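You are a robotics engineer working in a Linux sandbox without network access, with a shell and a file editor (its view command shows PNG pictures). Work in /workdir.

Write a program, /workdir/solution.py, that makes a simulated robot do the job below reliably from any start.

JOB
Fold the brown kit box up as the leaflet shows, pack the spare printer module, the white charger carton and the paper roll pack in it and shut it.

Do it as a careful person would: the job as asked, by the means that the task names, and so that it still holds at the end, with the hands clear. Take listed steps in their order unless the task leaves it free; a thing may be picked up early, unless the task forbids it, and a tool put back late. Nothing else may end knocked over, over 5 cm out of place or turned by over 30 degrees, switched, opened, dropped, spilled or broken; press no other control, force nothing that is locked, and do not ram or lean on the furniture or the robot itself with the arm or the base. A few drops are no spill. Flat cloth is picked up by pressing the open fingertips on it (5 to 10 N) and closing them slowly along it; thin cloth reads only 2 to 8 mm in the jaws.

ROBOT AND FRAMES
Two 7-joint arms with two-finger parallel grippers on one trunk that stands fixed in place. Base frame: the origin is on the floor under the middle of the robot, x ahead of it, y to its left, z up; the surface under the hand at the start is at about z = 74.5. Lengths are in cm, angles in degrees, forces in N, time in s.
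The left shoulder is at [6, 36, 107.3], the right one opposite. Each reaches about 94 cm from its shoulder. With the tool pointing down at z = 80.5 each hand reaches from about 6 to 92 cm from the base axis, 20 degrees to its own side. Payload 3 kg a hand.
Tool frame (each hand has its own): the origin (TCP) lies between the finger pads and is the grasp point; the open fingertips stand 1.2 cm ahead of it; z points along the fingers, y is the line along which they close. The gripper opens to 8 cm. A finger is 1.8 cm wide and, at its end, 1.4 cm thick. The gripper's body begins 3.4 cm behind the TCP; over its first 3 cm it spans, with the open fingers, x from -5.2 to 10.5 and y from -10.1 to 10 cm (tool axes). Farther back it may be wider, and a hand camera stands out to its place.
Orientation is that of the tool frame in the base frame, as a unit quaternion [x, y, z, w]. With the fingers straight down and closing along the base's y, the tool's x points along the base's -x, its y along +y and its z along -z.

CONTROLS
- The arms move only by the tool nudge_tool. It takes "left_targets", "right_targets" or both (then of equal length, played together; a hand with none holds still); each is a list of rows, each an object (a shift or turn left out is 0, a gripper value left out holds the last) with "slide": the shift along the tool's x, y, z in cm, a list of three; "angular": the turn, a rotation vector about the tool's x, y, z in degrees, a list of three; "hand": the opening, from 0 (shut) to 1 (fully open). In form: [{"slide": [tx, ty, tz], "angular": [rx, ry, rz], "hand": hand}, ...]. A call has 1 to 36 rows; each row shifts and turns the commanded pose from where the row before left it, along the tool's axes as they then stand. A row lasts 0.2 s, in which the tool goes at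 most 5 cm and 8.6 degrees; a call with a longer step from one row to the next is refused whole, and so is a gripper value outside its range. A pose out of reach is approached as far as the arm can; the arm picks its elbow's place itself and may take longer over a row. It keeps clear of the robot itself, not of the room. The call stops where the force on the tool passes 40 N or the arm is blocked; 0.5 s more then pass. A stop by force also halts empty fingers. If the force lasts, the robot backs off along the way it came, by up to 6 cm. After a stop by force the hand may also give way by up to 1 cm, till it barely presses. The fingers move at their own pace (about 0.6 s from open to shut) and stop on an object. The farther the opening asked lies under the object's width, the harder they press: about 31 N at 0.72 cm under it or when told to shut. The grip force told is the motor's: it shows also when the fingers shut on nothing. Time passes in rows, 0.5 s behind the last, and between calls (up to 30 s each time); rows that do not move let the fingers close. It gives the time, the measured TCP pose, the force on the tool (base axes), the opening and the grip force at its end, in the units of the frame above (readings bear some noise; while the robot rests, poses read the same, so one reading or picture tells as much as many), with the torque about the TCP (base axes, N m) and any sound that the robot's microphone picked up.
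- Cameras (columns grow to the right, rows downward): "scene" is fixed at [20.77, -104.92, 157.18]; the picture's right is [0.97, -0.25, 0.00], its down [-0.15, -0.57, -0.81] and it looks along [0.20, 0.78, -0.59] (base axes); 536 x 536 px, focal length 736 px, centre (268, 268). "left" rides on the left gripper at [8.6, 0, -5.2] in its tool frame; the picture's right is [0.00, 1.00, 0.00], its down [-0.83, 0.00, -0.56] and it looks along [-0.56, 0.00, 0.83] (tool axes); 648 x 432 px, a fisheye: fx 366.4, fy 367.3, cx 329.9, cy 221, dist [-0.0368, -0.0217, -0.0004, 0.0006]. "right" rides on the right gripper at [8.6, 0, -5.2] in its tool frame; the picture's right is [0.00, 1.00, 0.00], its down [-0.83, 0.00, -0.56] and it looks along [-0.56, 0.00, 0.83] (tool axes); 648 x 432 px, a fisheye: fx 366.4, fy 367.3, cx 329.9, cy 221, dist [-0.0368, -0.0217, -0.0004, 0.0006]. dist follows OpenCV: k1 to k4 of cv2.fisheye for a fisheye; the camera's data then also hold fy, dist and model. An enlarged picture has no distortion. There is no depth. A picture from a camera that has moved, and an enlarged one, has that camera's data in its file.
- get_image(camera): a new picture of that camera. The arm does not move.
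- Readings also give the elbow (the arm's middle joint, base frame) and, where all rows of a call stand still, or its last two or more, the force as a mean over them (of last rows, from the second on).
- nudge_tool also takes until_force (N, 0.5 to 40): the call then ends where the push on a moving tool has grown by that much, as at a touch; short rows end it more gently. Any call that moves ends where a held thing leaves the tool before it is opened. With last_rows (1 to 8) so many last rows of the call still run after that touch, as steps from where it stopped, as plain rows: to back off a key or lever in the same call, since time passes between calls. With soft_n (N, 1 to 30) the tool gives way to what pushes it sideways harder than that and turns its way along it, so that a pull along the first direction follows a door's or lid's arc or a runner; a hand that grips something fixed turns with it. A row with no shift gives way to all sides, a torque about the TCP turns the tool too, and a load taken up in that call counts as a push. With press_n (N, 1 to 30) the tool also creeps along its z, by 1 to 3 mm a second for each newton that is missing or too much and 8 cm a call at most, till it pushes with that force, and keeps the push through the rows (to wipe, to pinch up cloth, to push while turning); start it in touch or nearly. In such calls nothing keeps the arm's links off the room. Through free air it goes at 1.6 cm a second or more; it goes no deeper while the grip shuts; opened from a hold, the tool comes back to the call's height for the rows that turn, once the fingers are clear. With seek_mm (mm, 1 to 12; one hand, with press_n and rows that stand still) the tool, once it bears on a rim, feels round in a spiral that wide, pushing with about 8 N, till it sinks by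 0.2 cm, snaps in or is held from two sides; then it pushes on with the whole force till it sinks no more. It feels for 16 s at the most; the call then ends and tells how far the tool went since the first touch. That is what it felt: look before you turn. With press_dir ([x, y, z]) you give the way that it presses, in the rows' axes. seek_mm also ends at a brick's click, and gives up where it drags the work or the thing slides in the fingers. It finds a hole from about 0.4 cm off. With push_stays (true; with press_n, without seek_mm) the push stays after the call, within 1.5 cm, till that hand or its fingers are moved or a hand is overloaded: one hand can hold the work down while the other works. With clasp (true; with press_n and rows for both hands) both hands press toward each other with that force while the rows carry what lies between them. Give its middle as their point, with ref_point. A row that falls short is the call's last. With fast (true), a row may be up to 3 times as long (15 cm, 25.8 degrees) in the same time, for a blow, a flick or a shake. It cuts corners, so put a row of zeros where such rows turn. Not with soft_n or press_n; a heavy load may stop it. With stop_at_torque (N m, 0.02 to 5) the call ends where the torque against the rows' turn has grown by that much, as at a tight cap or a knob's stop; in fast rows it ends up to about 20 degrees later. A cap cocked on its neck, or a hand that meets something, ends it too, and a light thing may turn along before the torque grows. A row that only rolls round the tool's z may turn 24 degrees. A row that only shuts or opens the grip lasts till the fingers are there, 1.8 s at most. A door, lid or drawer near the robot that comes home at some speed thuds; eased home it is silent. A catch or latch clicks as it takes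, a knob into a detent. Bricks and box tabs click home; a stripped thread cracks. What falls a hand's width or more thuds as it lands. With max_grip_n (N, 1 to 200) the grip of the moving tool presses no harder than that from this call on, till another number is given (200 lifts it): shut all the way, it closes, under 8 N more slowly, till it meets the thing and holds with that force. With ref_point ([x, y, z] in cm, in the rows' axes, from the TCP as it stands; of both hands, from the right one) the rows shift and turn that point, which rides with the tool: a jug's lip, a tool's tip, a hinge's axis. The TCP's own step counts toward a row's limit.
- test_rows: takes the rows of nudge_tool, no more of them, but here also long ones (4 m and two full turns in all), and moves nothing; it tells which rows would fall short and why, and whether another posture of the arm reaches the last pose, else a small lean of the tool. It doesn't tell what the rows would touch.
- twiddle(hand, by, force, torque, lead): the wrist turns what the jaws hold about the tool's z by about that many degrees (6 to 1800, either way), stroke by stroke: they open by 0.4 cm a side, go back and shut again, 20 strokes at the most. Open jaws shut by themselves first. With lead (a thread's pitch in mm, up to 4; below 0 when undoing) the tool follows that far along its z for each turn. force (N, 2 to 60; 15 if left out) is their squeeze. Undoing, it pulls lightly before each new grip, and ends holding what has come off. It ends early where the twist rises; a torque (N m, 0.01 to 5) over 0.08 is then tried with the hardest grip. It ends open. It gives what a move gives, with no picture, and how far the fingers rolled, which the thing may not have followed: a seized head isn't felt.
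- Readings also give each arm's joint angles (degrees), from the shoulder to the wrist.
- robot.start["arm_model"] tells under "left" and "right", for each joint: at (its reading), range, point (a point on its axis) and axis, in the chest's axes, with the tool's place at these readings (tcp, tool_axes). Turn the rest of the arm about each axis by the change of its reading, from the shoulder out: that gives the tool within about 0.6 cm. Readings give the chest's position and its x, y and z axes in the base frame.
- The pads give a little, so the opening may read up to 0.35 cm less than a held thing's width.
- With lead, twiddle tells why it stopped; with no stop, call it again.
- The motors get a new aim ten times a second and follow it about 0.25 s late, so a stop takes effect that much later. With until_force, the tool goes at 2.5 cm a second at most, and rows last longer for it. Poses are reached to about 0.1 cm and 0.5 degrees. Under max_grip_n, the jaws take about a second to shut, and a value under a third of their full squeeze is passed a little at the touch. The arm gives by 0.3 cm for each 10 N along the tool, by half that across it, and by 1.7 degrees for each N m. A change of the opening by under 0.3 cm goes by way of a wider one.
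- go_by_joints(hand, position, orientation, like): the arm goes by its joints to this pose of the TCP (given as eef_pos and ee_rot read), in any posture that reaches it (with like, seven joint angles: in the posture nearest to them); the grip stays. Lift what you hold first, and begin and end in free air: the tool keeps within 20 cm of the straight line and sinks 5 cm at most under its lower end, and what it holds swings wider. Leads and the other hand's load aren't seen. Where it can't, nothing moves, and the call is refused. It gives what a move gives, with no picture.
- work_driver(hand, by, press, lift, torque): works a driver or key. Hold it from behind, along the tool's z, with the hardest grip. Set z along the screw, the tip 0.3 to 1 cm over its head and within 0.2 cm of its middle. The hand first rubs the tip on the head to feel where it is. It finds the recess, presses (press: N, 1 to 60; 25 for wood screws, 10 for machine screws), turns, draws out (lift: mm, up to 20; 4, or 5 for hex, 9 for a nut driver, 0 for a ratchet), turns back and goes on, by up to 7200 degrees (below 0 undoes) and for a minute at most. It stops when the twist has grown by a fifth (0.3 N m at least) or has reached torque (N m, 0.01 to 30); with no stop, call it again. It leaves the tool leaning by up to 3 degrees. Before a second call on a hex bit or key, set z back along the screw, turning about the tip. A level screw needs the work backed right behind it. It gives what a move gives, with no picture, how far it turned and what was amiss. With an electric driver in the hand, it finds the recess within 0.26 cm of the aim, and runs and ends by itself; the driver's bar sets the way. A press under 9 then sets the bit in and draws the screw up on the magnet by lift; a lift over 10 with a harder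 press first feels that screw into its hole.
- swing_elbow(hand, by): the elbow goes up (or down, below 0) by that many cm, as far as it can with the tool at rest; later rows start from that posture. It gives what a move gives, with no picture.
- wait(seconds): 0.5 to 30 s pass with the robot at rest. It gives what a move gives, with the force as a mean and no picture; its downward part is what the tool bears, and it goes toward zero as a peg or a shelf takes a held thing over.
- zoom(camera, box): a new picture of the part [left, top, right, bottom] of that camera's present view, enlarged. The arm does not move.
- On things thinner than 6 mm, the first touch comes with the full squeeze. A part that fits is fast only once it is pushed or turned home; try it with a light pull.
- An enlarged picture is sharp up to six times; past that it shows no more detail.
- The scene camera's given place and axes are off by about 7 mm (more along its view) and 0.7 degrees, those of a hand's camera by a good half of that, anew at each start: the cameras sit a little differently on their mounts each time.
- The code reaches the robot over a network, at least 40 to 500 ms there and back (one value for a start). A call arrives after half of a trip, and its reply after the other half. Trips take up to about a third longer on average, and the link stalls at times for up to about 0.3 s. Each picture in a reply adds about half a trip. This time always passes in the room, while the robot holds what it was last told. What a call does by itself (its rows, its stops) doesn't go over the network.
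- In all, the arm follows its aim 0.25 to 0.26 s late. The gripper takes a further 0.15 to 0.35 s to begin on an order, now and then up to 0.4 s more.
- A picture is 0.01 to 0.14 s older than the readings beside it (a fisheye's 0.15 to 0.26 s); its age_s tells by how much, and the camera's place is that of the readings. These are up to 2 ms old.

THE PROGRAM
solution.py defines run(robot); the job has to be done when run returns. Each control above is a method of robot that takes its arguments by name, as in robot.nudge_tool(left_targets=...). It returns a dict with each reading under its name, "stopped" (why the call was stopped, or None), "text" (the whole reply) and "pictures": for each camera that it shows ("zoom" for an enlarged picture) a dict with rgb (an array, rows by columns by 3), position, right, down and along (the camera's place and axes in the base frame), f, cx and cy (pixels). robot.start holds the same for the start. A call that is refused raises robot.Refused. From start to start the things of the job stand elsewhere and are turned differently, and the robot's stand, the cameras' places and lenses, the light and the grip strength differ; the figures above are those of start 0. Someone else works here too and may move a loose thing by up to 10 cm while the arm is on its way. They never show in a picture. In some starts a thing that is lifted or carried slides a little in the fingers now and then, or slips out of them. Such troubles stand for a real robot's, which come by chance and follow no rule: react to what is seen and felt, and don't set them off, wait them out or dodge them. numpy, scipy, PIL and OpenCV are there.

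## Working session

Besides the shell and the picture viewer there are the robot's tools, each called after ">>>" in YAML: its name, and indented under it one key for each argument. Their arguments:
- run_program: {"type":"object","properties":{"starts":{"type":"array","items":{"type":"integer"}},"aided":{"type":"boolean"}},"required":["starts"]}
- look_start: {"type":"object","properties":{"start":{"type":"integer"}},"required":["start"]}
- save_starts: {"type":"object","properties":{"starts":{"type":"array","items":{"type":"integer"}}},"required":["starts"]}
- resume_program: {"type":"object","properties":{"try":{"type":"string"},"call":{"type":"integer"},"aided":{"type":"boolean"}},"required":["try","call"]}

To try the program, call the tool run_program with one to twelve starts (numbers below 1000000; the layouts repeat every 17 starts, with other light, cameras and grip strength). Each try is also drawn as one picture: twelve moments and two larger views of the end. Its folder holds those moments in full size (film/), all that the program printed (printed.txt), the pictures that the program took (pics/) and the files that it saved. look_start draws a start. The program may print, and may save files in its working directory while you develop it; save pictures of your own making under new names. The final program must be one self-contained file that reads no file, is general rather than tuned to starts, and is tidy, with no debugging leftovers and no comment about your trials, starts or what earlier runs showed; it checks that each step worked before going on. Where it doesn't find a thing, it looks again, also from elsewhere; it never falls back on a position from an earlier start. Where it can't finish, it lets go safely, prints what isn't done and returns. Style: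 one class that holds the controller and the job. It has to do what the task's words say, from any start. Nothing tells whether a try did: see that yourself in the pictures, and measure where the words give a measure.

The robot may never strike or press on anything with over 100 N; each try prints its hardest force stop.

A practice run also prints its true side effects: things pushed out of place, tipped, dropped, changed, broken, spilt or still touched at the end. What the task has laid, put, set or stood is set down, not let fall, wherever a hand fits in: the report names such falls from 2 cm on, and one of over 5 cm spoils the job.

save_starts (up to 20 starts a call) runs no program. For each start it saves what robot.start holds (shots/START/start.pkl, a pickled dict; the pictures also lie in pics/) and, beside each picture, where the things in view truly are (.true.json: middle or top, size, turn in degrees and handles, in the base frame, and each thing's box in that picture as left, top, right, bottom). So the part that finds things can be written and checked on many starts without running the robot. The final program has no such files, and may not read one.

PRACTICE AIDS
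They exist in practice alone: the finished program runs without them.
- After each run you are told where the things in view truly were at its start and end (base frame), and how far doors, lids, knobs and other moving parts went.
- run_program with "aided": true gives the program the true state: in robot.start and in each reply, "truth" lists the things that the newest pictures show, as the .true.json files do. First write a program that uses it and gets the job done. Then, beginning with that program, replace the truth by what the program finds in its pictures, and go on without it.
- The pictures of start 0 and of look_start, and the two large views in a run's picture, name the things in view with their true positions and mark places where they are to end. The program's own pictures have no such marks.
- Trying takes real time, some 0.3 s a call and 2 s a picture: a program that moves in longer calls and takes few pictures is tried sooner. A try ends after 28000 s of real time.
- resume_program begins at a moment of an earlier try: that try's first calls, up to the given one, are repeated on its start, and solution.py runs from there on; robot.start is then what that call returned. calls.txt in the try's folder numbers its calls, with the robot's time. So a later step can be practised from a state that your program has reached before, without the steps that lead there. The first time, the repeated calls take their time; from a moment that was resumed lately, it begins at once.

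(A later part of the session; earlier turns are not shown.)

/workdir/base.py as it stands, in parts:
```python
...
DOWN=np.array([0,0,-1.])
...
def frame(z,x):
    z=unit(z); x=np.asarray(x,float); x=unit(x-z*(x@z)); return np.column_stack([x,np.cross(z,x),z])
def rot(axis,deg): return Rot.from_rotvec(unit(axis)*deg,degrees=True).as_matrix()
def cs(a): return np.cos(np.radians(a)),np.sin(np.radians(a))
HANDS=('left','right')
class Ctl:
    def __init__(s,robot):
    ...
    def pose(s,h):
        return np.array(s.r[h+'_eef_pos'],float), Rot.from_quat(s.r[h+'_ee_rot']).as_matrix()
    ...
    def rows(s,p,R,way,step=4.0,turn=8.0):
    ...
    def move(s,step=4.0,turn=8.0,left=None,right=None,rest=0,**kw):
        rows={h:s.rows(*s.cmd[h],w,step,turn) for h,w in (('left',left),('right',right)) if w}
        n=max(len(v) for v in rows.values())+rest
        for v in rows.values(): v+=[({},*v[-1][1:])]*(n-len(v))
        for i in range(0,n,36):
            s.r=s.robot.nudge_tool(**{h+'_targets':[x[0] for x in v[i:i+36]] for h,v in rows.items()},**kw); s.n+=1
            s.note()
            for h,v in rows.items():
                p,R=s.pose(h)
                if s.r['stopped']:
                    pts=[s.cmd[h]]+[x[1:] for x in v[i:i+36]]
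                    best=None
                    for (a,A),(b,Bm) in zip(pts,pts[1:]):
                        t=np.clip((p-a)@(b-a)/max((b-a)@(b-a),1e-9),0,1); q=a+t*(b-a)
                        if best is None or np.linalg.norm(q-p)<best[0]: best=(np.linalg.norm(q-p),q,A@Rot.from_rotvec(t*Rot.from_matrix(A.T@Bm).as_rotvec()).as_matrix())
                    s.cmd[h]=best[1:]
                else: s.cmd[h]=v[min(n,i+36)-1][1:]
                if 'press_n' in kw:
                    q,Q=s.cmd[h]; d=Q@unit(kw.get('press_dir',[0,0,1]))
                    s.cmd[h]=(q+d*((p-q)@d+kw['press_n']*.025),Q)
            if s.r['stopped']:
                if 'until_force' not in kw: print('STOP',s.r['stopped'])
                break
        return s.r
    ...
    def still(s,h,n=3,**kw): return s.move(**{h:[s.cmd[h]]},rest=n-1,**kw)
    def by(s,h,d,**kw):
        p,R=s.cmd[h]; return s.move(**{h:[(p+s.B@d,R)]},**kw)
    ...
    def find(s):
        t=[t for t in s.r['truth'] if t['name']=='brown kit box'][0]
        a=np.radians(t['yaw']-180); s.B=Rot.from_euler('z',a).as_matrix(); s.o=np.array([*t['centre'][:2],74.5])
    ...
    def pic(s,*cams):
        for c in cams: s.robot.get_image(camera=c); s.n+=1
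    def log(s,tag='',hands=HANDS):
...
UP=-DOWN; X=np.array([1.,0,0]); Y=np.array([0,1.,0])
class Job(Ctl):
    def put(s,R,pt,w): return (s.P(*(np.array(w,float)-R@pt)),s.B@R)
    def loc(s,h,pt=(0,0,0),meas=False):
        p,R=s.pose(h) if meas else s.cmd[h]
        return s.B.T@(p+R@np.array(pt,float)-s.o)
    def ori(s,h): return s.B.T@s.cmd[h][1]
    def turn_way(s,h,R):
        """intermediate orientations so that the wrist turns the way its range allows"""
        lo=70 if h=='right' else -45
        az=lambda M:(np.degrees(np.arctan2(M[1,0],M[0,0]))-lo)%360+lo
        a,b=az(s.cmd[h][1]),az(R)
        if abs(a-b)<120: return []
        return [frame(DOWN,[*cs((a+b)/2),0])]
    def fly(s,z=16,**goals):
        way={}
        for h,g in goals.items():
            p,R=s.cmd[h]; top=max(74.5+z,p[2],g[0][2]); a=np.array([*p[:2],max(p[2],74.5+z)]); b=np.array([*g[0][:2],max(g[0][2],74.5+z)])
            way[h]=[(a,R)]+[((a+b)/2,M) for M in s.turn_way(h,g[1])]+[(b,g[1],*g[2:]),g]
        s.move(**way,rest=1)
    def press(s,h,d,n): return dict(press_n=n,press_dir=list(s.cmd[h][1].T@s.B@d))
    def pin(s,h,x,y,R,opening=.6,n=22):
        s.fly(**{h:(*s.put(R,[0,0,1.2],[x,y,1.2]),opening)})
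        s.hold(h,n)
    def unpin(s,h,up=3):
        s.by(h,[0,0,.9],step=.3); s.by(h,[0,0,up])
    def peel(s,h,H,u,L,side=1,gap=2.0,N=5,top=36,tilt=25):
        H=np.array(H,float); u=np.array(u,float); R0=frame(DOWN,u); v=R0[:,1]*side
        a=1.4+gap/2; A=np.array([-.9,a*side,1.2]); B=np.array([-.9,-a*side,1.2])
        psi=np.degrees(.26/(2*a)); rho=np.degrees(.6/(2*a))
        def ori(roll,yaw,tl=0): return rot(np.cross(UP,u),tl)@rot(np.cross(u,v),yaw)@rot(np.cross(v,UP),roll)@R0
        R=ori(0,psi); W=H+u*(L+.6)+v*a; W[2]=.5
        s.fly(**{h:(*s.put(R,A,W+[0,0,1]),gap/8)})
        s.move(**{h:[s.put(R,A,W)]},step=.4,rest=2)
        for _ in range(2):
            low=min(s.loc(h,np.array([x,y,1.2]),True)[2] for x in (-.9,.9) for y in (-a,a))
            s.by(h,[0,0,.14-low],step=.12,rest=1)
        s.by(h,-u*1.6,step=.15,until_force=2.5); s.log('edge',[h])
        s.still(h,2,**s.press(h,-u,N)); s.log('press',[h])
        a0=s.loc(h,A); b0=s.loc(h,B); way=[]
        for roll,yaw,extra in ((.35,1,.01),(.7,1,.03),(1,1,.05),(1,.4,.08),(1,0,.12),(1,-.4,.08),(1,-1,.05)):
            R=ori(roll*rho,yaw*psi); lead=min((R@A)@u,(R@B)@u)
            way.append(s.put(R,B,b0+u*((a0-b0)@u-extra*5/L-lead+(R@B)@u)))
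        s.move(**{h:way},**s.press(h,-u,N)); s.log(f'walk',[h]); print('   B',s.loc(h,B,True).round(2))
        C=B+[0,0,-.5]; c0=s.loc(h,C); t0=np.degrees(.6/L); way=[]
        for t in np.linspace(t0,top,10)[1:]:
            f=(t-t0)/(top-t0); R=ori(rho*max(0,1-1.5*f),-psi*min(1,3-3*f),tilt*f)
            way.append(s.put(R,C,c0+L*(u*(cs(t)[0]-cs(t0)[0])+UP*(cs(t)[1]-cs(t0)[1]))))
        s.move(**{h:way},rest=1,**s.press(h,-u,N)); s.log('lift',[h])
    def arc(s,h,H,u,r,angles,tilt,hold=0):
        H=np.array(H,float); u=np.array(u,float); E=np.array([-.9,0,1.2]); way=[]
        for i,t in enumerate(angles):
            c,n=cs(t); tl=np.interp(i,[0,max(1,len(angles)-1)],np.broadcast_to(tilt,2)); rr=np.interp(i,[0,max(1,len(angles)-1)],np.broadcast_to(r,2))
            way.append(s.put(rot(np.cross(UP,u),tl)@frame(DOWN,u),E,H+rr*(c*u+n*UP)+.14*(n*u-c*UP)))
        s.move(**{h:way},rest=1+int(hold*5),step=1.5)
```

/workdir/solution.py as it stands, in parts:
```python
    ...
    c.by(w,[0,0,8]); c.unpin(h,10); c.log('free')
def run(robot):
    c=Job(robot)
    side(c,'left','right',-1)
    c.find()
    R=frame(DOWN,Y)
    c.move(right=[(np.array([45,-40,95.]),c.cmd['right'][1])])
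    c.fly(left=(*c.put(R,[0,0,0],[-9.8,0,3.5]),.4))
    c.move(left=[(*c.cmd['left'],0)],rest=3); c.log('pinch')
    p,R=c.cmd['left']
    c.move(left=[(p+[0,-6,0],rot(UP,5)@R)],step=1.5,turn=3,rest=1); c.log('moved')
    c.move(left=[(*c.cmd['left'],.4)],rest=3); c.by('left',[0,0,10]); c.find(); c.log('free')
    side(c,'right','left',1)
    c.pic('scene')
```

```bash
cd /workdir && cat > kin.py <<'E'
import numpy as np, pickle, re
from scipy.spatial.transform import Rotation as Rot
M=pickle.load(open('/workdir/shots/0/start.pkl','rb'))['arm_model']
def fk(h,q):
    m=M[h]; R=np.eye(3); t=np.zeros(3); P=[]; A=[]
    for a,p,ax,x in zip(m['at'],m['point'],m['axis'],q):
        p=np.array(p); ax=np.array(ax); P.append(R@p+t); A.append(R@ax)
        Q=Rot.from_rotvec(ax/np.linalg.norm(ax)*(x-a),degrees=True).as_matrix()
        t=R@(p-Q@p)+t; R=R@Q
    P.append(R@np.array(m['tcp'])+t)
    return np.array(P)+[0,0,107.3],np.array(A),R@np.array(m['tool_axes']).T
def seg(a,b,c,d):
    s=np.linspace(0,1,40)[:,None]; p=a+s*(b-a); q=c+s*(d-c); D=np.linalg.norm(p[:,None]-q[None],axis=2); i=np.unravel_index(D.argmin(),D.shape); return D.min(),s[i[0],0],s[i[1],0]
if __name__=='__main__':
    import sys
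    for f in sys.argv[1:]:
        for b in open(f).read().split('--- ')[1:]:
            if 'meet the other' not in b: continue
            q={h:eval(re.search(h+r'_joint angles: (.*)',b).group(1)) for h in ('left','right')}
            K={h:fk(h,q[h]) for h in q}
            print(b.split('\n')[0],re.search(r'(\w+) hand out',b).group(1),K['left'][0][-1].round(1),K['right'][0][-1].round(1))
            S={h:dict(fore=(P[3],P[4]),wr=(P[4],P[6]),hand=(P[6],P[7])) for h,(P,_,_) in K.items()}
            print('   ',*[f"{a}-{b}:{seg(*x,*y)[0]:.1f}({seg(*x,*y)[1]:.1f},{seg(*x,*y)[2]:.1f})" for a,x in S['left'].items() for b,y in S['right'].items() if seg(*x,*y)[0]<24])
E
python3 kin.py runs/017_start0/texts.txt runs/021_start0/texts.txt; python3 -c "
from kin import *
P,A,R=fk('left',M['left']['at']); print(P.round(1))"
```

```text
1 right [ 47.6 -10.2  76. ] [27.2 -8.5 78. ]
    fore-wr:19.7(1.0,1.0) fore-hand:19.7(1.0,0.0) wr-wr:18.8(0.4,1.0) wr-hand:18.8(0.4,0.0) hand-wr:20.5(0.0,1.0) hand-hand:20.4(0.0,0.2)
5 left [25.7 -2.6 90.3] [ 43.7 -14.1  76. ]
    wr-fore:20.5(1.0,0.9) wr-wr:20.8(1.0,0.0) hand-fore:20.5(0.3,1.0) hand-wr:20.3(0.7,0.3) hand-hand:21.8(1.0,0.0)
16 left [28.  -2.8 80.5] [ 43.8 -14.2  76. ]
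    wr-fore:20.2(1.0,1.0) wr-wr:18.8(1.0,0.5) wr-hand:19.9(1.0,0.0) hand-fore:20.2(0.0,1.0) hand-wr:18.8(0.0,0.5) hand-hand:19.4(0.5,0.0)
18 left [27.9 -2.9 80.5] [ 43.8 -14.2  76. ]
    wr-fore:20.2(1.0,1.0) wr-wr:18.8(1.0,0.5) wr-hand:20.0(1.0,0.0) hand-fore:20.2(0.0,1.0) hand-wr:18.8(0.0,0.5) hand-hand:19.4(0.5,0.0)
19 left [27.9 -2.9 80.5] [ 43.8 -14.2  76. ]
    wr-fore:20.2(1.0,1.0) wr-wr:18.8(1.0,0.5) wr-hand:20.0(1.0,0.0) hand-fore:20.2(0.0,1.0) hand-wr:18.8(0.0,0.5) hand-hand:19.4(0.5,0.0)
44 left [39.7 -4.5 80.3] [ 55.7 -14.6  88. ]
    wr-wr:20.0(1.0,1.0) wr-hand:17.4(1.0,1.0) hand-wr:20.0(0.0,1.0) hand-hand:17.4(0.0,1.0)
[[  6.   36.  107.3]
 [  6.   36.  107.3]
 [  4.8  36.  138.9]
 [ 13.1  36.2 139.2]
 [ 49.2  37.3 123.8]
 [ 49.2  37.3 123.8]
 [ 58.   37.6 113.2]
 [ 58.   37.6 103.2]]
```

```bash
cd /workdir
python3 - <<'E'
s=open('base.py').read()
s=s.replace("""                if s.r['stopped']:
                    pts=""","""                short=f'{h} hand out of reach' in s.r['text']
                if short or s.r['stopped'] and 'until_force' not in kw: s.cmd[h]=(p,R)
                elif s.r['stopped']:
                    pts=""")
s=s.replace("""            if s.r['stopped']:
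                if 'until_force' not in kw: print('STOP',s.r['stopped'])
                break""","""            if s.r['stopped'] and 'until_force' not in kw: print('STOP',s.r['stopped']); s.log(); raise Halt
            if 'out of reach' in s.r['text'] and max(np.linalg.norm(s.pose(h)[0]-v[min(n,i+36)-1][1]) for h,v in rows.items())>.6: s.log(); raise Halt
            if s.r['stopped']: break""")
s=s.replace("HANDS=('left','right')","HANDS=('left','right')\nclass Halt(Exception): pass")
s=s.replace("s.fly(**{h:(*s.put(R,[0,0,1.2],[x,y,1.2]),opening)})","low=np.array([.9*np.sign(R[:,0]@DOWN),0,1.2]); s.fly(**{h:(*s.put(R,low,[x,y,1.2]),opening)})")
s+='''
def run(robot):
    c=Job(robot)
    try: main(c)
    except Halt: print('HALT')
'''
open('base.py','w').write(s)
E
cat > main.py <<'E'
def side(c,w,h,sx,lean):
    u=X*sx; dy=5.5 if w=='left' else -5.5; H=[9.66*sx,dy,.14]; RH=rot(np.cross(UP,-u),lean)@frame(DOWN,-u)
    c.fly(**{w:c.put(frame(DOWN,u),[0,0,0],[17*sx,dy*2,12]),h:c.put(RH,[0,0,0],[-6*sx,-dy,12])})
    c.pin(h,-5*sx,-dy*.8,RH,n=25); c.log('pin')
    c.peel(w,H,u,5.05,tilt=0,N=6)
    c.arc(w,H,u,(4.6,4.2),np.linspace(42,142,15),(5,28),hold=4); c.log('arc')
    c.arc(w,H,u,(4.2,4.6),np.linspace(135,70,5),(28,15)); c.log('back')
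    c.by(w,[2*sx,dy,8]); c.unpin(h,10); c.log('free')
def main(c):
    side(c,'left','right',-1,15)
    c.find()
    R=frame(DOWN,Y)
    c.move(right=[(np.array([48,-40,95.]),c.cmd['right'][1])])
    c.fly(left=(*c.put(R,[0,0,0],[-9.8,0,3.5]),.4))
    c.move(left=[(*c.cmd['left'],0)],rest=3); c.log('pinch')
    p,R=c.cmd['left']
    c.move(left=[(p+[0,-6,0],rot(UP,-2)@R)],step=1.5,turn=3,rest=1); c.log('moved')
    c.move(left=[(*c.cmd['left'],.4)],rest=3); c.by('left',[0,0,10]); c.find(); c.log('free')
    side(c,'right','left',1,0)
    c.pic('scene')
E
cat base.py main.py > solution.py
```

```text
(no output)
```

>>> run_program:
  starts: [0]
  aided: true

```text
start 0: the program ran to its end; ended at 90 s after 42 calls; force stops 0; side effects: none; picture: runs/022_start0/film.png
truly, at the start (base frame, cm): brown kit box middle [42.0, -9.6, 74.6], turned 175.0 degrees; spare printer module middle [67.0, 12.7, 76.1], turned 109.0 degrees; brown kit box inside top [42.0, -9.8, 74.8], turned 175.0 degrees; white charger carton middle [32.3, 21.2, 75.9], turned -143.0 degrees; paper roll pack middle [46.4, 25.8, 76.0], turned 125.0 degrees; leaflet middle [75.0, -16.0, 87.8], turned -83.0 degrees; brown kit box left back ear middle [53.3, -21.1, 74.6], turned to 0.0 degrees (shut 90.0, open 0.0); brown kit box left side middle [54.2, -10.7, 74.6], turned to 0.0 degrees (shut 90.0, open 0.0); brown kit box left lid wing middle [51.4, -31.3, 74.6], turned to 0.0 degrees (shut 90.0, open 0.0); brown kit box back wall middle [41.1, -20.1, 74.6], turned to -0.0 degrees (shut 90.0, open 0.0); brown kit box left front ear middle [55.1, -0.2, 74.6], turned to -0.0 degrees (shut 90.0, open 0.0); marker pen middle [81.8, 22.0, 75.4], turned 160.0 degrees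; brown kit box lid middle [40.3, -30.0, 74.6], turned to 0.0 degrees (shut 90.0, open 0.0); brown kit box front wall middle [43.0, 0.8, 74.6], turned to -0.0 degrees (shut 90.0, open 0.0); brown kit box lid flap middle [39.4, -39.4, 74.6], turned to 0.0 degrees (shut 90.0, open 0.0); brown kit box wall top middle [43.2, 3.7, 74.6], turned to -0.0 degrees (shut 90.0, open 0.0)
truly, at the end (base frame, cm): brown kit box middle [42.1, -9.7, 74.6], turned 175.0 degrees; spare printer module middle [67.0, 12.7, 76.1], turned 109.0 degrees; brown kit box inside top [42.1, -9.9, 74.8], turned 175.0 degrees; white charger carton middle [32.3, 21.2, 75.9], turned -143.0 degrees; paper roll pack middle [46.4, 25.8, 76.0], turned 125.0 degrees; brown kit box left back ear middle [51.2, -21.0, 77.2], turned to -0.3 degrees (shut 90.0, open 0.0); brown kit box right side middle [29.9, -8.6, 74.7], turned to 0.1 degrees (shut 90.0, open 0.0); brown kit box front wall middle [43.0, 0.7, 74.7], turned to 0.0 degrees (shut 90.0, open 0.0); brown kit box right front ear middle [30.9, 1.8, 74.7], turned to 0.1 degrees (shut 90.0, open 0.0); brown kit box wall top middle [43.3, 3.6, 74.7], turned to -0.0 degrees (shut 90.0, open 0.0); brown kit box left side middle [52.1, -10.6, 77.2], turned to 80.4 degrees (shut 90.0, open 0.0); brown kit box left lid wing middle [51.4, -31.4, 74.7], turned to 0.0 degrees (shut 90.0, open 0.0); brown kit box inner wall middle [43.6, 6.4, 74.7], turned to -0.0 degrees (shut 90.0, open 0.0); brown kit box left front ear middle [53.1, -0.2, 77.2], turned to -0.3 degrees (shut 90.0, open 0.0); brown kit box back wall middle [41.2, -20.2, 74.7], turned to 0.0 degrees (shut 90.0, open 0.0); brown kit box right back ear middle [29.0, -19.0, 74.7], turned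 to 0.1 degrees (shut 90.0, open 0.0)
truly, parts that move: brown kit box left back ear turns from 90 (shut) to 0 (open) degrees: 0 at the start, -12.6 to 0.1 on the way, -0.3 at the end; brown kit box left side turns from 90 (shut) to 0 (open) degrees: 0 at the start, 0 to 140.7 on the way, 80.4 at the end; brown kit box left lid wing turns from 90 (shut) to 0 (open) degrees: 0 at the start, 0 to 0 on the way, 0 at the end; brown kit box back wall turns from 90 (shut) to 0 (open) degrees: -0 at the start, -0 to 0.1 on the way, 0 at the end; brown kit box left front ear turns from 90 (shut) to 0 (open) degrees: -0 at the start, -12.7 to -0 on the way, -0.3 at the end; brown kit box lid turns from 90 (shut) to 0 (open) degrees: 0 at the start, -0.1 to 0 on the way, -0 at the end; brown kit box front wall turns from 90 (shut) to 0 (open) degrees: -0 at the start, -0 to -0 on the way, 0 at the end; brown kit box lid flap turns from 90 (shut) to 0 (open) degrees: 0 at the start, 0 to 0 on the way, -0 at the end
#4 11 pin l[-17.29  10.79  11.66] F[-0.1 -0.   0.1] r[ 4.55 -4.28  1.69] F[-7.  -4.  21.9] ERR0.6,0 box[0.  0.  0.1] 175 t0 
#9 20 edge l[-15.69   5.35   1.5 ] F[-1.1  0.1  0.5] box[0.1 0.  0.1] 175 t0 stop
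#10 21 press l[-15.29   5.31   1.52] F[-1.5  0.9  0.6] box[0.1 0.  0.1] 175 t0 
#11 23 walk l[-14.35   5.07   1.8 ] F[-0.6  0.8  2.8] box[0.1 0.  0.1] 175 t0 
   B [-13.31   2.89   0.32]
#12 25 lift l[-11.3    5.31   3.92] F[-1.1  0.5 -0.2] box[0.1 0.  0.1] 175 t0 
#14 34 arc l[-8.01  5.24  3.07] F[-0.3  0.1 -0. ] r[ 4.61 -4.23  1.65] F[-6.3 -3.4 25.1] ERR0.6,0 box[0.1 0.  0.1] 175 t0 
#15 36 back l[-12.68   5.32   5.02] F[-0.3 -0.1  0.9] r[ 4.62 -4.22  1.65] F[-6.2 -2.6 24.9] ERR0.6,0 box[0.1 0.  0.1] 175 t0 
#18 40 free l[-14.71  10.7   13.08] F[0.1 0.3 0.5] r[ 4.66 -4.29 11.86] F[0.1 0.4 0.2] box[0.1 0.  0.1] 175 t0 
#21 48 pinch l[-9.72 -0.46  3.44] F[-0.1 -0.  -0.1] r[  8.55 -29.26  20.12] F[-0.  -0.3  0. ] ERR0.6,0 box[0.  0.  0.1] 175 t0 
#22 50 moved l[-9.35 -6.2   3.42] F[-0.6 -1.6 -0.1] r[  8.55 -29.26  20.12] F[ 0.6 -0.1 -1. ] ERR0.6,0 box[0.  0.  0.1] 175 t0 
#24 53 free l[-9.6  -6.24 13.29] F[ 0.2  0.8 -0.4] r[  8.57 -29.25  20.11] F[ 0.4 -0.5  0.2] ERR0.6,0 box[0.  0.  0.1] 175 t0 
#28 62 pin l[-5.25  4.26  1.53] F[-5.6  8.1 22.2] ERR0.7,0 r[ 17.2  -10.83  11.68] F[ 0.  -0.1  0.1] box[0.  0.  0.1] 175 t0 
#33 70 edge r[15.75 -5.33  1.52] F[ 0.6 -1.3  0.4] box[ 0.  -0.1  0.1] 175 t0 stop
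#34 72 press r[15.71 -5.33  1.56] F[ 4.  -0.7 -0.3] box[ 0.  -0.1  0.1] 175 t0 ls=1 
#35 74 walk r[15.65 -5.11  1.79] F[ 4.6 -0.6 -1.3] box[ 0.  -0.1  0.1] 175 t0 ls=6 
   B [14.65 -2.91  0.32]
#36 76 lift r[14.99 -5.27  3.78] F[ 4.3 -1.  -1.7] box[ 0.  -0.1  0.1] 175 t0 ls=30 
#37 84 arc l[-5.23  4.18  1.5 ] F[-6.3  7.1 25.9] ERR0.7,0 r[ 8.03 -5.16  3.42] F[1.2 0.2 9.7] box[ 0.  -0.1  0.1] 175 t0 lbe=-13 lfe=-13 ls=141 
#38 86 back l[-5.23  4.18  1.5 ] F[-6.3  7.2 24.7] ERR0.7,0 r[12.68 -5.15  5.17] F[-0.4  0.1 -0.3] box[ 0.  -0.1  0.1] 175 t0 ls=80 
#41 90 free l[-5.49  4.38 11.18] F[-0.3 -0.2 -0.7] ERR0.8,0 r[ 14.72 -11.18  13.22] F[0.1 0.5 0.2] box[ 0.  -0.1  0.1] 175 t0 ls=80
```

```bash
cd /workdir && python3 - <<'E'
import re,numpy as np
from scipy.spatial.transform import Rotation as Rot
for run,h,rng in (('022','left',range(5,12)),('022','right',range(29,36)),('021','left',range(6,14))):
    for b in open(f'runs/{run}_start0/texts.txt').read().split('--- ')[1:]:
        n=int(b.split('\n')[0])
        if n in rng:
            g=lambda k:eval(re.search(f'{h}_{k}: (.*)',b).group(1))
            R=Rot.from_quat(g('ee_rot')).as_matrix()
            print(run,h,n,g('eef_pos'),np.round(np.degrees(R[2,:2]),2),g('joint angles'),g('force'))
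E
grep -A22 -E "^--- 9$" runs/022_start0/texts.txt | cut -c1-250
```

```text
022 left 5 [25.9, -2.92, 76.68] [-0.22  0.13] [36.1, 24.4, 20.1, 145.0, -35.4, 14.4, 81.2] [0.4, -0.6, 0.5]
022 left 6 [25.89, -2.84, 75.78] [-0.22  0.13] [37.7, 25.9, 18.2, 144.4, -36.9, 13.3, 82.4] [-0.4, 0.2, -0.7]
022 left 7 [25.9, -2.84, 75.79] [-0.22  0.13] [37.7, 25.9, 18.2, 144.5, -36.9, 13.3, 82.4] [0.4, -0.6, -0.3]
022 left 8 [25.93, -2.85, 75.95] [-0.22  0.13] [37.4, 25.7, 18.4, 144.5, -36.6, 13.5, 82.2] [0.7, 0.1, 0.1]
022 left 9 [26.84, -2.9, 76.0] [-0.22  0.13] [36.3, 25.9, 18.7, 143.8, -36.1, 14.1, 80.7] [-1.1, 0.2, 0.5]
022 left 10 [27.23, -2.98, 76.02] [-0.23  0.02] [35.9, 26.1, 18.8, 143.4, -35.9, 14.3, 80.1] [-1.7, 1.4, 5.7]
022 left 11 [28.15, -3.3, 76.3] [-0.13  6.87] [37.6, 26.4, 19.4, 139.0, -31.2, 24.8, 83.3] [-0.5, 0.8, 2.8]
022 right 29 [57.92, -16.34, 76.79] [-0.14 -0.33] [10.4, 33.1, 9.1, 123.9, -11.5, 23.8, -143.4] [0.2, 0.4, 0.1]
022 right 30 [58.0, -16.36, 75.75] [-0.14 -0.33] [10.6, 34.7, 8.8, 123.3, -11.9, 22.8, -143.1] [0.4, -0.2, -0.9]
022 right 31 [57.99, -16.36, 75.88] [-0.14 -0.33] [10.6, 34.5, 8.8, 123.4, -11.9, 22.9, -143.1] [0.2, -0.4, -0.3]
022 right 32 [58.06, -16.37, 76.01] [-0.14 -0.33] [10.5, 34.3, 8.9, 123.3, -11.8, 23.1, -143.1] [0.2, 0.9, 0.1]
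022 right 33 [57.33, -16.28, 76.02] [-0.14 -0.33] [10.7, 33.7, 8.9, 124.7, -12.1, 22.4, -142.6] [0.5, -1.3, 0.4]
022 right 34 [57.29, -16.28, 76.06] [ 0.09 -0.35] [10.7, 33.5, 8.9, 124.9, -12.3, 22.1, -142.5] [4.5, -0.2, 0.1]
022 right 35 [57.25, -16.05, 76.29] [0.01 6.75] [16.6, 33.5, 4.6, 122.4, -18.9, 28.1, -140.3] [4.5, -1.0, -1.3]
021 left 6 [25.7, -2.44, 89.13] [-0.22  0.13] [22.7, -0.4, 40.2, 150.3, 0.1, 30.0, 55.7] [0.0, -0.3, 0.4]
021 left 7 [25.87, -2.66, 84.89] [-0.22  0.13] [24.1, 8.9, 36.3, 149.6, -13.6, 23.8, 65.4] [-0.1, 0.4, -0.4]
021 left 8 [25.7, -2.6, 80.57] [-0.22  0.13] [30.4, 17.1, 27.7, 148.2, -26.4, 18.4, 75.0] [0.7, -1.4, 0.5]
021 left 9 [25.74, -2.53, 76.34] [-0.22  0.13] [37.7, 24.5, 18.4, 145.5, -35.2, 13.5, 81.8] [0.3, 0.7, 0.5]
021 left 10 [25.86, -2.55, 75.9] [-0.22  0.13] [38.3, 25.3, 17.5, 145.1, -35.9, 13.0, 82.2] [-0.8, 0.3, 0.3]
021 left 11 [25.86, -2.55, 75.91] [-0.22  0.13] [38.3, 25.2, 17.5, 145.1, -35.9, 13.0, 82.2] [0.2, -0.2, 0.0]
021 left 12 [26.93, -2.63, 75.87] [-0.22  0.13] [37.2, 25.7, 17.7, 144.2, -35.4, 13.5, 80.6] [0.4, 0.4, 0.1]
021 left 13 [26.97, -2.63, 75.87] [0.01 0.11] [36.8, 25.8, 18.0, 144.1, -35.1, 13.7, 80.2] [-6.7, 1.6, 0.7]
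--- 9
time: 19.5
left_eef_pos: [26.84, -2.9, 76.0]
left_ee_rot: [0.068, 0.998, 0.001, 0.002]
left_force: [-1.1, 0.2, 0.5]
left_moment: [0.0, 0.0, -0.02]
left_opening: 2.06
left_gripper_force: 0.0
left_joint angles: [36.3, 25.9, 18.7, 143.8, -36.1, 14.1, 80.7]
left_elbow: [21.44, 21.48, 132.4]
right_eef_pos: [46.18, -14.25, 76.18]
right_ee_rot: [0.991, -0.043, -0.129, -0.006]
right_force: [-7.2, -2.7, 24.9]
right_still pressing with: 25
right_moment: [-0.14, -0.03, -0.04]
right_opening: 4.82
right_gripper_force: 1.2
right_joint angles: [12.8, 27.2, 12.9, 134.7, 2.8, 31.6, -152.7]
right_elbow: [26.77, -29.54, 131.63]
left joints allow a turn about the tool's z of: [310.0, -110.0]
chest position: [-0.05, 0.0, 107.3]
chest axes: [[1.0, 0.0, 0.0006], [0.0, 1.0, 0.0], [-0.0006, 0.0, 1.0]]
stopped in row 8 (left hand): the force on the tool changed by as much as was asked; the commanded pose now lies on the row's line, as far along as the tool got
```

```bash
cd /workdir
python3 - <<'E'
s=open('base.py').read()
s=s.replace("""            way[h]=[(a,R)]+[((a+b)/2,M) for M in s.turn_way(h,g[1])]+[(b,g[1],*g[2:]),g]
        s.move(**way,rest=1)""","""            way[h]=[(a,R)]+[((a+b)/2,M) for M in s.turn_way(h,g[1])]+[(b,g[1],*g[2:]),(g[0]+UP*.7,g[1])]
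        s.move(**way,rest=1)
        for h in goals: s.cmd[h]=s.pose(h)
        s.move(**{h:[g] for h,g in goals.items()},step=.5)""")
a=s.index("        R=ori(0,psi); W=H"); b=s.index("        s.still(h,2,**s.press(h,-u,N))")
s=s[:a]+"""        R=ori(0,psi); W=H+u*(L+.5)+v*a; W[2]=.7
        s.fly(**{h:(*s.put(R,A,W),gap/8)})
        low=lambda:min(s.loc(h,np.array([x,y,1.24]),True)[2] for x in (-.9,.9) for y in (-a,a))
        s.by(h,[0,0,.32-low()],step=.2,rest=1)
        for i in range(4):
            s.by(h,[0,0,.11-low()],step=.12,rest=1); z0=low()
            s.by(h,-u*1.4,step=.15,until_force=2.5); s.log(f'edge {z0:.2f} {low():.2f}',[h])
            if low()<.19 and s.r['stopped']: break
            s.by(h,u*((W-s.loc(h,A))@u),step=.3)
"""+s[b:]
open('base.py','w').write(s)
E
cat base.py main.py > solution.py
```

```text
(no output)
```

>>> run_program:
  starts: [0]
  aided: true

```text
start 0: the program ran to its end; ended at 93 s after 44 calls; force stops 1, the hardest at 40 N; side effects: kit box is still touched; kit box front is still touched; picture: runs/023_start0/film.png
truly, at the start (base frame, cm): brown kit box middle [42.0, -9.6, 74.6], turned 175.0 degrees; spare printer module middle [67.0, 12.7, 76.1], turned 109.0 degrees; brown kit box inside top [42.0, -9.8, 74.8], turned 175.0 degrees; white charger carton middle [32.3, 21.2, 75.9], turned -143.0 degrees; paper roll pack middle [46.4, 25.8, 76.0], turned 125.0 degrees; leaflet middle [75.0, -16.0, 87.8], turned -83.0 degrees; brown kit box left back ear middle [53.3, -21.1, 74.6], turned to 0.0 degrees (shut 90.0, open 0.0); brown kit box left side middle [54.2, -10.7, 74.6], turned to 0.0 degrees (shut 90.0, open 0.0); brown kit box left lid wing middle [51.4, -31.3,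 74.6], turned to 0.0 degrees (shut 90.0, open 0.0); brown kit box back wall middle [41.1, -20.1, 74.6], turned to -0.0 degrees (shut 90.0, open 0.0); brown kit box left front ear middle [55.1, -0.2, 74.6], turned to -0.0 degrees (shut 90.0, open 0.0); marker pen middle [81.8, 22.0, 75.4], turned 160.0 degrees; brown kit box lid middle [40.3, -30.0, 74.6], turned to 0.0 degrees (shut 90.0, open 0.0); brown kit box front wall middle [43.0, 0.8, 74.6], turned to -0.0 degrees (shut 90.0, open 0.0); brown kit box lid flap middle [39.4, -39.4, 74.6], turned to 0.0 degrees (shut 90.0, open 0.0); brown kit box wall top middle [43.2, 3.7, 74.6], turned to -0.0 degrees (shut 90.0, open 0.0)
truly, at the end (base frame, cm): brown kit box middle [42.0, -15.7, 74.6], turned 173.0 degrees; spare printer module middle [67.0, 12.7, 76.1], turned 109.0 degrees; brown kit box inside top [42.0, -15.9, 74.8], turned 173.0 degrees; white charger carton middle [32.3, 21.2, 75.9], turned -143.0 degrees; paper roll pack middle [46.4, 25.8, 76.0], turned 125.0 degrees; brown kit box right side middle [31.9, -14.5, 77.2], turned to 79.1 degrees (shut 90.0, open 0.0); brown kit box front wall middle [43.2, -5.3, 74.7], turned to 0.0 degrees (shut 90.0, open 0.0); brown kit box right front ear middle [33.1, -4.1, 77.1], turned to -0.8 degrees (shut 90.0, open 0.0); brown kit box wall top middle [43.6, -2.4, 74.7], turned to 0.0 degrees (shut 90.0, open 0.0); brown kit box left back ear middle [50.8, -27.3, 77.2], turned to -1.8 degrees (shut 90.0, open 0.0); brown kit box inner wall middle [43.9, 0.4, 74.7], turned to 0.0 degrees (shut 90.0, open 0.0); brown kit box left side middle [52.0, -16.9, 77.2], turned to 81.3 degrees (shut 90.0, open 0.0); brown kit box right back ear middle [30.6, -24.8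, 77.1], turned to -0.8 degrees (shut 90.0, open 0.0); brown kit box back wall middle [40.7, -26.1, 74.7], turned to 0.0 degrees (shut 90.0, open 0.0); brown kit box left lid wing middle [50.6, -37.6, 74.7], turned to 0.1 degrees (shut 90.0, open 0.0); brown kit box left front ear middle [53.4, -6.5, 77.1], turned to -3.7 degrees (shut 90.0, open 0.0)
truly, parts that move: brown kit box left back ear turns from 90 (shut) to 0 (open) degrees: 0 at the start, -15.8 to 0.2 on the way, -1.8 at the end; brown kit box left side turns from 90 (shut) to 0 (open) degrees: 0 at the start, 0 to 142.3 on the way, 81.3 at the end; brown kit box left lid wing turns from 90 (shut) to 0 (open) degrees: 0 at the start, 0 to 0.1 on the way, 0.1 at the end; brown kit box back wall turns from 90 (shut) to 0 (open) degrees: -0 at the start, -0 to 0.1 on the way, 0 at the end; brown kit box left front ear turns from 90 (shut) to 0 (open) degrees: -0 at the start, -17 to -0 on the way, -3.7 at the end; brown kit box lid turns from 90 (shut) to 0 (open) degrees: 0 at the start, -0.1 to 0 on the way, 0 at the end; brown kit box front wall turns from 90 (shut) to 0 (open) degrees: -0 at the start, -0 to -0 on the way, 0 at the end; brown kit box lid flap turns from 90 (shut) to 0 (open) degrees: 0 at the start, 0 to 0 on the way, 0 at the end
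[0.  0.  0.1] 175 t0 
#11 22 edge 0.14 0.14 l[-15.68   5.46   1.39] F[-0.   0.2  0.4] box[0.1 0.  0.1] 175 t0 stop
#12 23 press l[-15.62   5.41   1.33] F[-4.7  1.1  1.4] box[0.1 0.  0.1] 175 t0 
#13 25 walk l[-15.55   5.25   1.55] F[-6.6  0.6 -0.6] box[0.1 0.  0.1] 175 t0 rs=5 
   B [-14.54   3.06   0.06]
#14 27 lift l[-14.87   5.41   3.57] F[-3.7  0.7 -1.5] box[0.2 0.  0.1] 175 t0 rs=28 
#15 35 arc l[-7.89  5.35  3.52] F[-5.3  3.1  4.4] r[ 4.62 -4.3   1.67] F[-4.6 -1.8 24. ] ERR0.7,1 box[0.2 0.  0.1] 175 t0 rbe=-8 rfe=-8 rs=138 
#16 37 back l[-12.65   5.37   5.14] F[-0.6 -0.6 -0.3] r[ 4.62 -4.3   1.67] F[-5.3 -2.8 24.8] ERR0.7,1 box[0.2 0.  0.1] 175 t0 rbe=-1 rfe=-1 rs=79 
#19 41 free l[-14.44  10.86  13.3 ] F[ 0.7 -0.7 -0.2] r[ 4.41 -4.47 11.81] F[-0.1  0.6 -0.3] box[0.2 0.  0.2] 175 t0 rbe=-1 rfe=-1 rs=79 
#23 51 pinch l[-9.91 -0.07  3.57] F[ 0.  -0.1  0.3] r[  8.36 -30.01  20.23] F[-0.2 -0.2 -0. ] box[-0.2  0.1  0.2] 175 t0 rbe=-1 rfe=-1 rs=90 
#24 53 moved l[-9.35 -5.9   3.56] F[ 0.1  0.2 -0.5] r[  8.36 -30.02  20.23] F[-0.2  0.3  0.7] box[ 0.3 -6.   0.2] 173 t0 rbe=-1 rfe=-1 rs=90 
#26 56 free l[-9.79 -0.49 13.48] F[-0.8 -0.5  0.5] r[  8.88 -23.72  20.22] F[-0.5 -0.9  0.2] box[0.  0.  0.2] 173 t0 rbe=-1 rfe=-1 rs=79 
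#32 68 pin l[-5.03  4.32  1.51] F[-5.6  6.4 22.1] ERR0.6,0 r[ 17.01 -10.98  12.04] F[-0.1 -0.1  0. ] box[0.  0.  0.1] 173 t0 rbe=-1 rfe=-1 rs=79 
#37 75 edge 0.02 0.06 r[15.8  -5.55  1.31] F[ 1.5 -0.5  0.7] box[0.  0.  0.1] 173 t0 rbe=-1 rfe=-1 rs=79 stop
#38 76 press r[15.77 -5.58  1.31] F[4.6 0.8 0.4] box[0.  0.  0.1] 173 t0 rbe=-1 rfe=-1 rs=79 
#39 78 walk r[15.69 -5.41  1.53] F[ 4.  -2.2 -1. ] box[ 0.  -0.1  0.1] 173 t0 ls=4 rbe=-1 rfe=-1 rs=79 
   B [14.68 -3.22  0.04]
#40 81 lift r[15.07 -5.59  3.59] F[ 4.5 -0.7 -1.8] box[ 0.  -0.1  0.1] 173 t0 ls=28 rbe=-1 rfe=-1 rs=79 
#41 89 arc l[-5.03  4.25  1.5 ] F[-5.2  5.4 23.8] ERR0.6,0 r[ 8.01 -5.49  3.33] F[ 3.   0.4 10.7] box[ 0.  -0.1  0.1] 173 t0 lbe=-16 lfe=-17 ls=142 rbe=-1 rfe=-1 rs=79 
#42 91 back l[-5.03  4.25  1.5 ] F[-5.4  5.  23.6] ERR0.6,0 r[12.57 -5.47  4.83] F[1.4 0.1 0.5] box[ 0.  -0.1  0.1] 173 t0 lbe=-2 lfe=-4 ls=81 rbe=-1 rfe=-1 rs=79 
STOP stopped in row 2 (left hand): the force on the tool passed its limit at 40 N (the readings are from after the stop); the commanded pose is now the measured one
#44 93  l[-5.02  4.25  1.53] F[-0.4  0.1  0.2] r[ 14.48 -11.    12.72] F[-0.2 -0.   0. ] ERR0.6,0 box[ 0.  -0.1  0.1] 173 t0 lbe=-2 lfe=-4 ls=81 rbe=-1 rfe=-1 rs=79 stop
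HALT
```

```bash
cd /workdir
cp main.py exp_sides.py
python3 - <<'E'
s=open('base.py').read()
s=s.replace("""        s.by(h,[0,0,.9],step=.3); s.by(h,[0,0,up])""","""        try: s.by(h,[0,0,.9],step=.3)
        except Halt: pass
        s.cmd[h]=s.pose(h); s.by(h,[0,0,up])""")
s=s.replace("s.by(h,[0,0,.11-low()]","s.by(h,[0,0,.14-low()]")
open('base.py','w').write(s)
E
cat > main.py <<'E'
def ear(c,h,sx,sy,top=158):
    R=frame(DOWN,Y*sy); H=np.array([10.2*sx,7.55*sy,2.]); T=[0,0,1.2]
    def at(a,r=3.9):
        d=np.array([-sx*cs(a)[1],sy*cs(a)[0],0]); n=np.array([sx*cs(a)[0],sy*cs(a)[1],0])
        corner=np.array([-1.4*np.sign(n[0]),-.9*np.sign(n[1]),0])
        return c.put(R,T,H+r*d+n*(.14+1.4*abs(n[0])+.9*abs(n[1])))
    c.fly(z=10,**{h:(*at(-18),0)})
    c.move(**{h:[at(a) for a in np.linspace(0,top,12)]},step=1.2,rest=15); c.log('ear',[h])
    c.move(**{h:[at(a) for a in (140,120,100,80,65)]},step=1.5); c.log('back',[h])
def main(c):
    c.unpin('left',10)
    c.move(left=[c.put(frame(DOWN,-X),[0,0,0],[-8,18,14])])
    c.pin('right',2.5,-10.3,rot(-X,.5)@frame(DOWN,-X),1,25); c.log('pin')
    ear(c,'left',-1,1); ear(c,'left',1,1)
    c.by('left',[0,0,8]); c.log('ears')
    c.pic('scene','left')
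    c.peel('left',[0,7.88,.14],Y,10.77,tilt=0,N=5,top=30)
E
cat base.py main.py > solution.py
```

```text
(no output)
```

>>> resume_program:
  try: "023_start0"
  call: 44
  aided: true

```text
start 0: the program ran to its end; ended at 116 s after 10 calls; force stops 2, the hardest at 40 N; side effects: kit box is still touched; kit box lid is still touched; kit box right front ear is still touched; picture: runs/024_start0/film.png
truly, at the start (base frame, cm): brown kit box middle [42.0, -9.6, 74.6], turned 175.0 degrees; spare printer module middle [67.0, 12.7, 76.1], turned 109.0 degrees; brown kit box inside top [42.0, -9.8, 74.8], turned 175.0 degrees; white charger carton middle [32.3, 21.2, 75.9], turned -143.0 degrees; paper roll pack middle [46.4, 25.8, 76.0], turned 125.0 degrees; leaflet middle [75.0, -16.0, 87.8], turned -83.0 degrees; brown kit box left back ear middle [53.3, -21.1, 74.6], turned to 0.0 degrees (shut 90.0, open 0.0); brown kit box left side middle [54.2, -10.7, 74.6], turned to 0.0 degrees (shut 90.0, open 0.0); brown kit box left lid wing middle [51.4, -31.3, 74.6], turned to 0.0 degrees (shut 90.0, open 0.0); brown kit box back wall middle [41.1, -20.1, 74.6], turned to -0.0 degrees (shut 90.0, open 0.0); brown kit box left front ear middle [55.1, -0.2, 74.6], turned to -0.0 degrees (shut 90.0, open 0.0); marker pen middle [81.8, 22.0, 75.4], turned 160.0 degrees; brown kit box lid middle [40.3, -30.0, 74.6], turned to 0.0 degrees (shut 90.0, open 0.0); brown kit box front wall middle [43.0, 0.8, 74.6], turned to -0.0 degrees (shut 90.0, open 0.0); brown kit box lid flap middle [39.4, -39.4, 74.6], turned to 0.0 degrees (shut 90.0, open 0.0); brown kit box wall top middle [43.2, 3.7, 74.6], turned to -0.0 degrees (shut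 90.0, open 0.0)
truly, at the end (base frame, cm): brown kit box middle [42.9, -16.2, 74.7], turned 171.0 degrees; spare printer module middle [67.0, 12.7, 76.1], turned 109.0 degrees; brown kit box inside top [42.8, -16.4, 74.9], turned 171.0 degrees; white charger carton middle [32.3, 21.2, 75.9], turned -143.0 degrees; paper roll pack middle [46.4, 25.8, 76.0], turned 125.0 degrees; brown kit box right front ear middle [36.3, -4.6, 77.1], turned to 13.8 degrees (shut 90.0, open 0.0); brown kit box back wall middle [41.2, -26.6, 74.6], turned to 0.6 degrees (shut 90.0, open 0.0); brown kit box left back ear middle [51.2, -28.2, 77.1], turned to -1.8 degrees (shut 90.0, open 0.0); brown kit box front wall middle [44.6, -5.9, 74.7], turned to -2.4 degrees (shut 90.0, open 0.0); brown kit box wall top middle [45.0, -3.0, 74.6], turned to 1.4 degrees (shut 90.0, open 0.0); brown kit box lid middle [39.5, -36.4, 74.6], turned to 0.0 degrees (shut 90.0, open 0.0); brown kit box right back ear middle [32.2, -25.1, 77.1], turned to -1.2 degrees (shut 90.0, open 0.0); brown kit box inner wall middle [45.5, -0.2, 74.7], turned to 1.3 degrees (shut 90.0, open 0.0); brown kit box right side middle [34.0, -14.8, 77.2], turned to 105.2 degrees (shut 90.0, open 0.0); brown kit box left side middle [52.8, -17.9, 77.3], turned to 81.2 degrees (shut 90.0, open 0.0); brown kit box left lid wing middle [50.5, -38.5, 74.7], turned to 0.1 degrees (shut 90.0, open 0.0)
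truly, parts that move: brown kit box left back ear turns from 90 (shut) to 0 (open) degrees: 0 at the start, -15.8 to 0.2 on the way, -1.8 at the end; brown kit box left side turns from 90 (shut) to 0 (open) degrees: 0 at the start, 0 to 142.3 on the way, 81.2 at the end; brown kit box left lid wing turns from 90 (shut) to 0 (open) degrees: 0 at the start, 0 to 0.1 on the way, 0.1 at the end; brown kit box back wall turns from 90 (shut) to 0 (open) degrees: -0 at the start, -0 to 0.6 on the way, 0.6 at the end; brown kit box left front ear turns from 90 (shut) to 0 (open) degrees: -0 at the start, -17 to -0 on the way, -3.7 at the end; brown kit box lid turns from 90 (shut) to 0 (open) degrees: 0 at the start, -0.1 to 0 on the way, 0 at the end; brown kit box front wall turns from 90 (shut) to 0 (open) degrees: -0 at the start, -2.5 to -0 on the way, -2.4 at the end; brown kit box lid flap turns from 90 (shut) to 0 (open) degrees: 0 at the start, 0 to 0 on the way, 0 at the end
#7 108 pin l[-8.16 17.75 13.99] F[-0.1  0.   0.3] r[  2.54 -10.42   1.5 ] F[-5.9 -3.6 21.8] ERR0.6,1 box[0.  0.  0.1] 173 t0 lbe=-2 ls=81 rbe=-1 rfe=-1 rs=79 
STOP stopped in row 8 (right hand): the force on the tool passed its limit at 40 N (the readings are from after the stop); the commanded pose is now the measured one
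#10 116  l[-8.46 11.63  3.27] F[-0.9  0.8  1.2] r[  2.71 -10.49   1.52] F[ 0.6 -0.1  0.6] ERR0.7,1 box[ 1.  -0.4  0.2] 171 t1 bw=1 fw=-2 iw=1 lbe=-2 ls=81 rbe=-1 rfe=14 rs=106 wt=1 stop
HALT
```

```bash
cd /workdir
cat > main.py <<'E'
def ear(c,h,sx,sy,top=158):
    H=np.array([9.85*sx,7.55*sy,1.3])
    def at(a,r=4.0):
        d=np.array([-sx*cs(a)[1],sy*cs(a)[0],0]); n=np.array([sx*cs(a)[0],sy*cs(a)[1],0])
        R=rot(np.cross(UP,n),np.interp(a,[30,90],[12,0]))@frame(DOWN,n)
        return c.put(R,[-.9,0,1.2],H+r*d+n*.14)
    c.fly(z=10,**{h:(*at(-15),0)})
    c.move(**{h:[at(a) for a in np.linspace(0,top,12)]},step=1.2,rest=15); c.log('ear',[h])
    c.move(**{h:[at(a) for a in (140,120,100,80,65)]},step=1.5); c.log('back',[h])
def main(c):
    c.unpin('left',10)
    c.move(left=[c.put(frame(DOWN,-X),[0,0,0],[-8,18,14])])
    c.pin('right',0,-17,frame(DOWN,-Y),1,14); c.log('pin')
    ear(c,'left',-1,1); ear(c,'left',1,1)
    c.by('left',[0,0,8]); c.log('ears')
    c.pic('scene','left')
    c.unpin('right',8)
    c.pin('right',2.5,-10.,rot(-X,.5)@frame(DOWN,-X),1,20); c.log('pin')
    c.peel('left',[0,7.88,.14],Y,10.77,tilt=0,N=5,top=30)
E
cat base.py main.py > solution.py
```

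```text
(no output)
```

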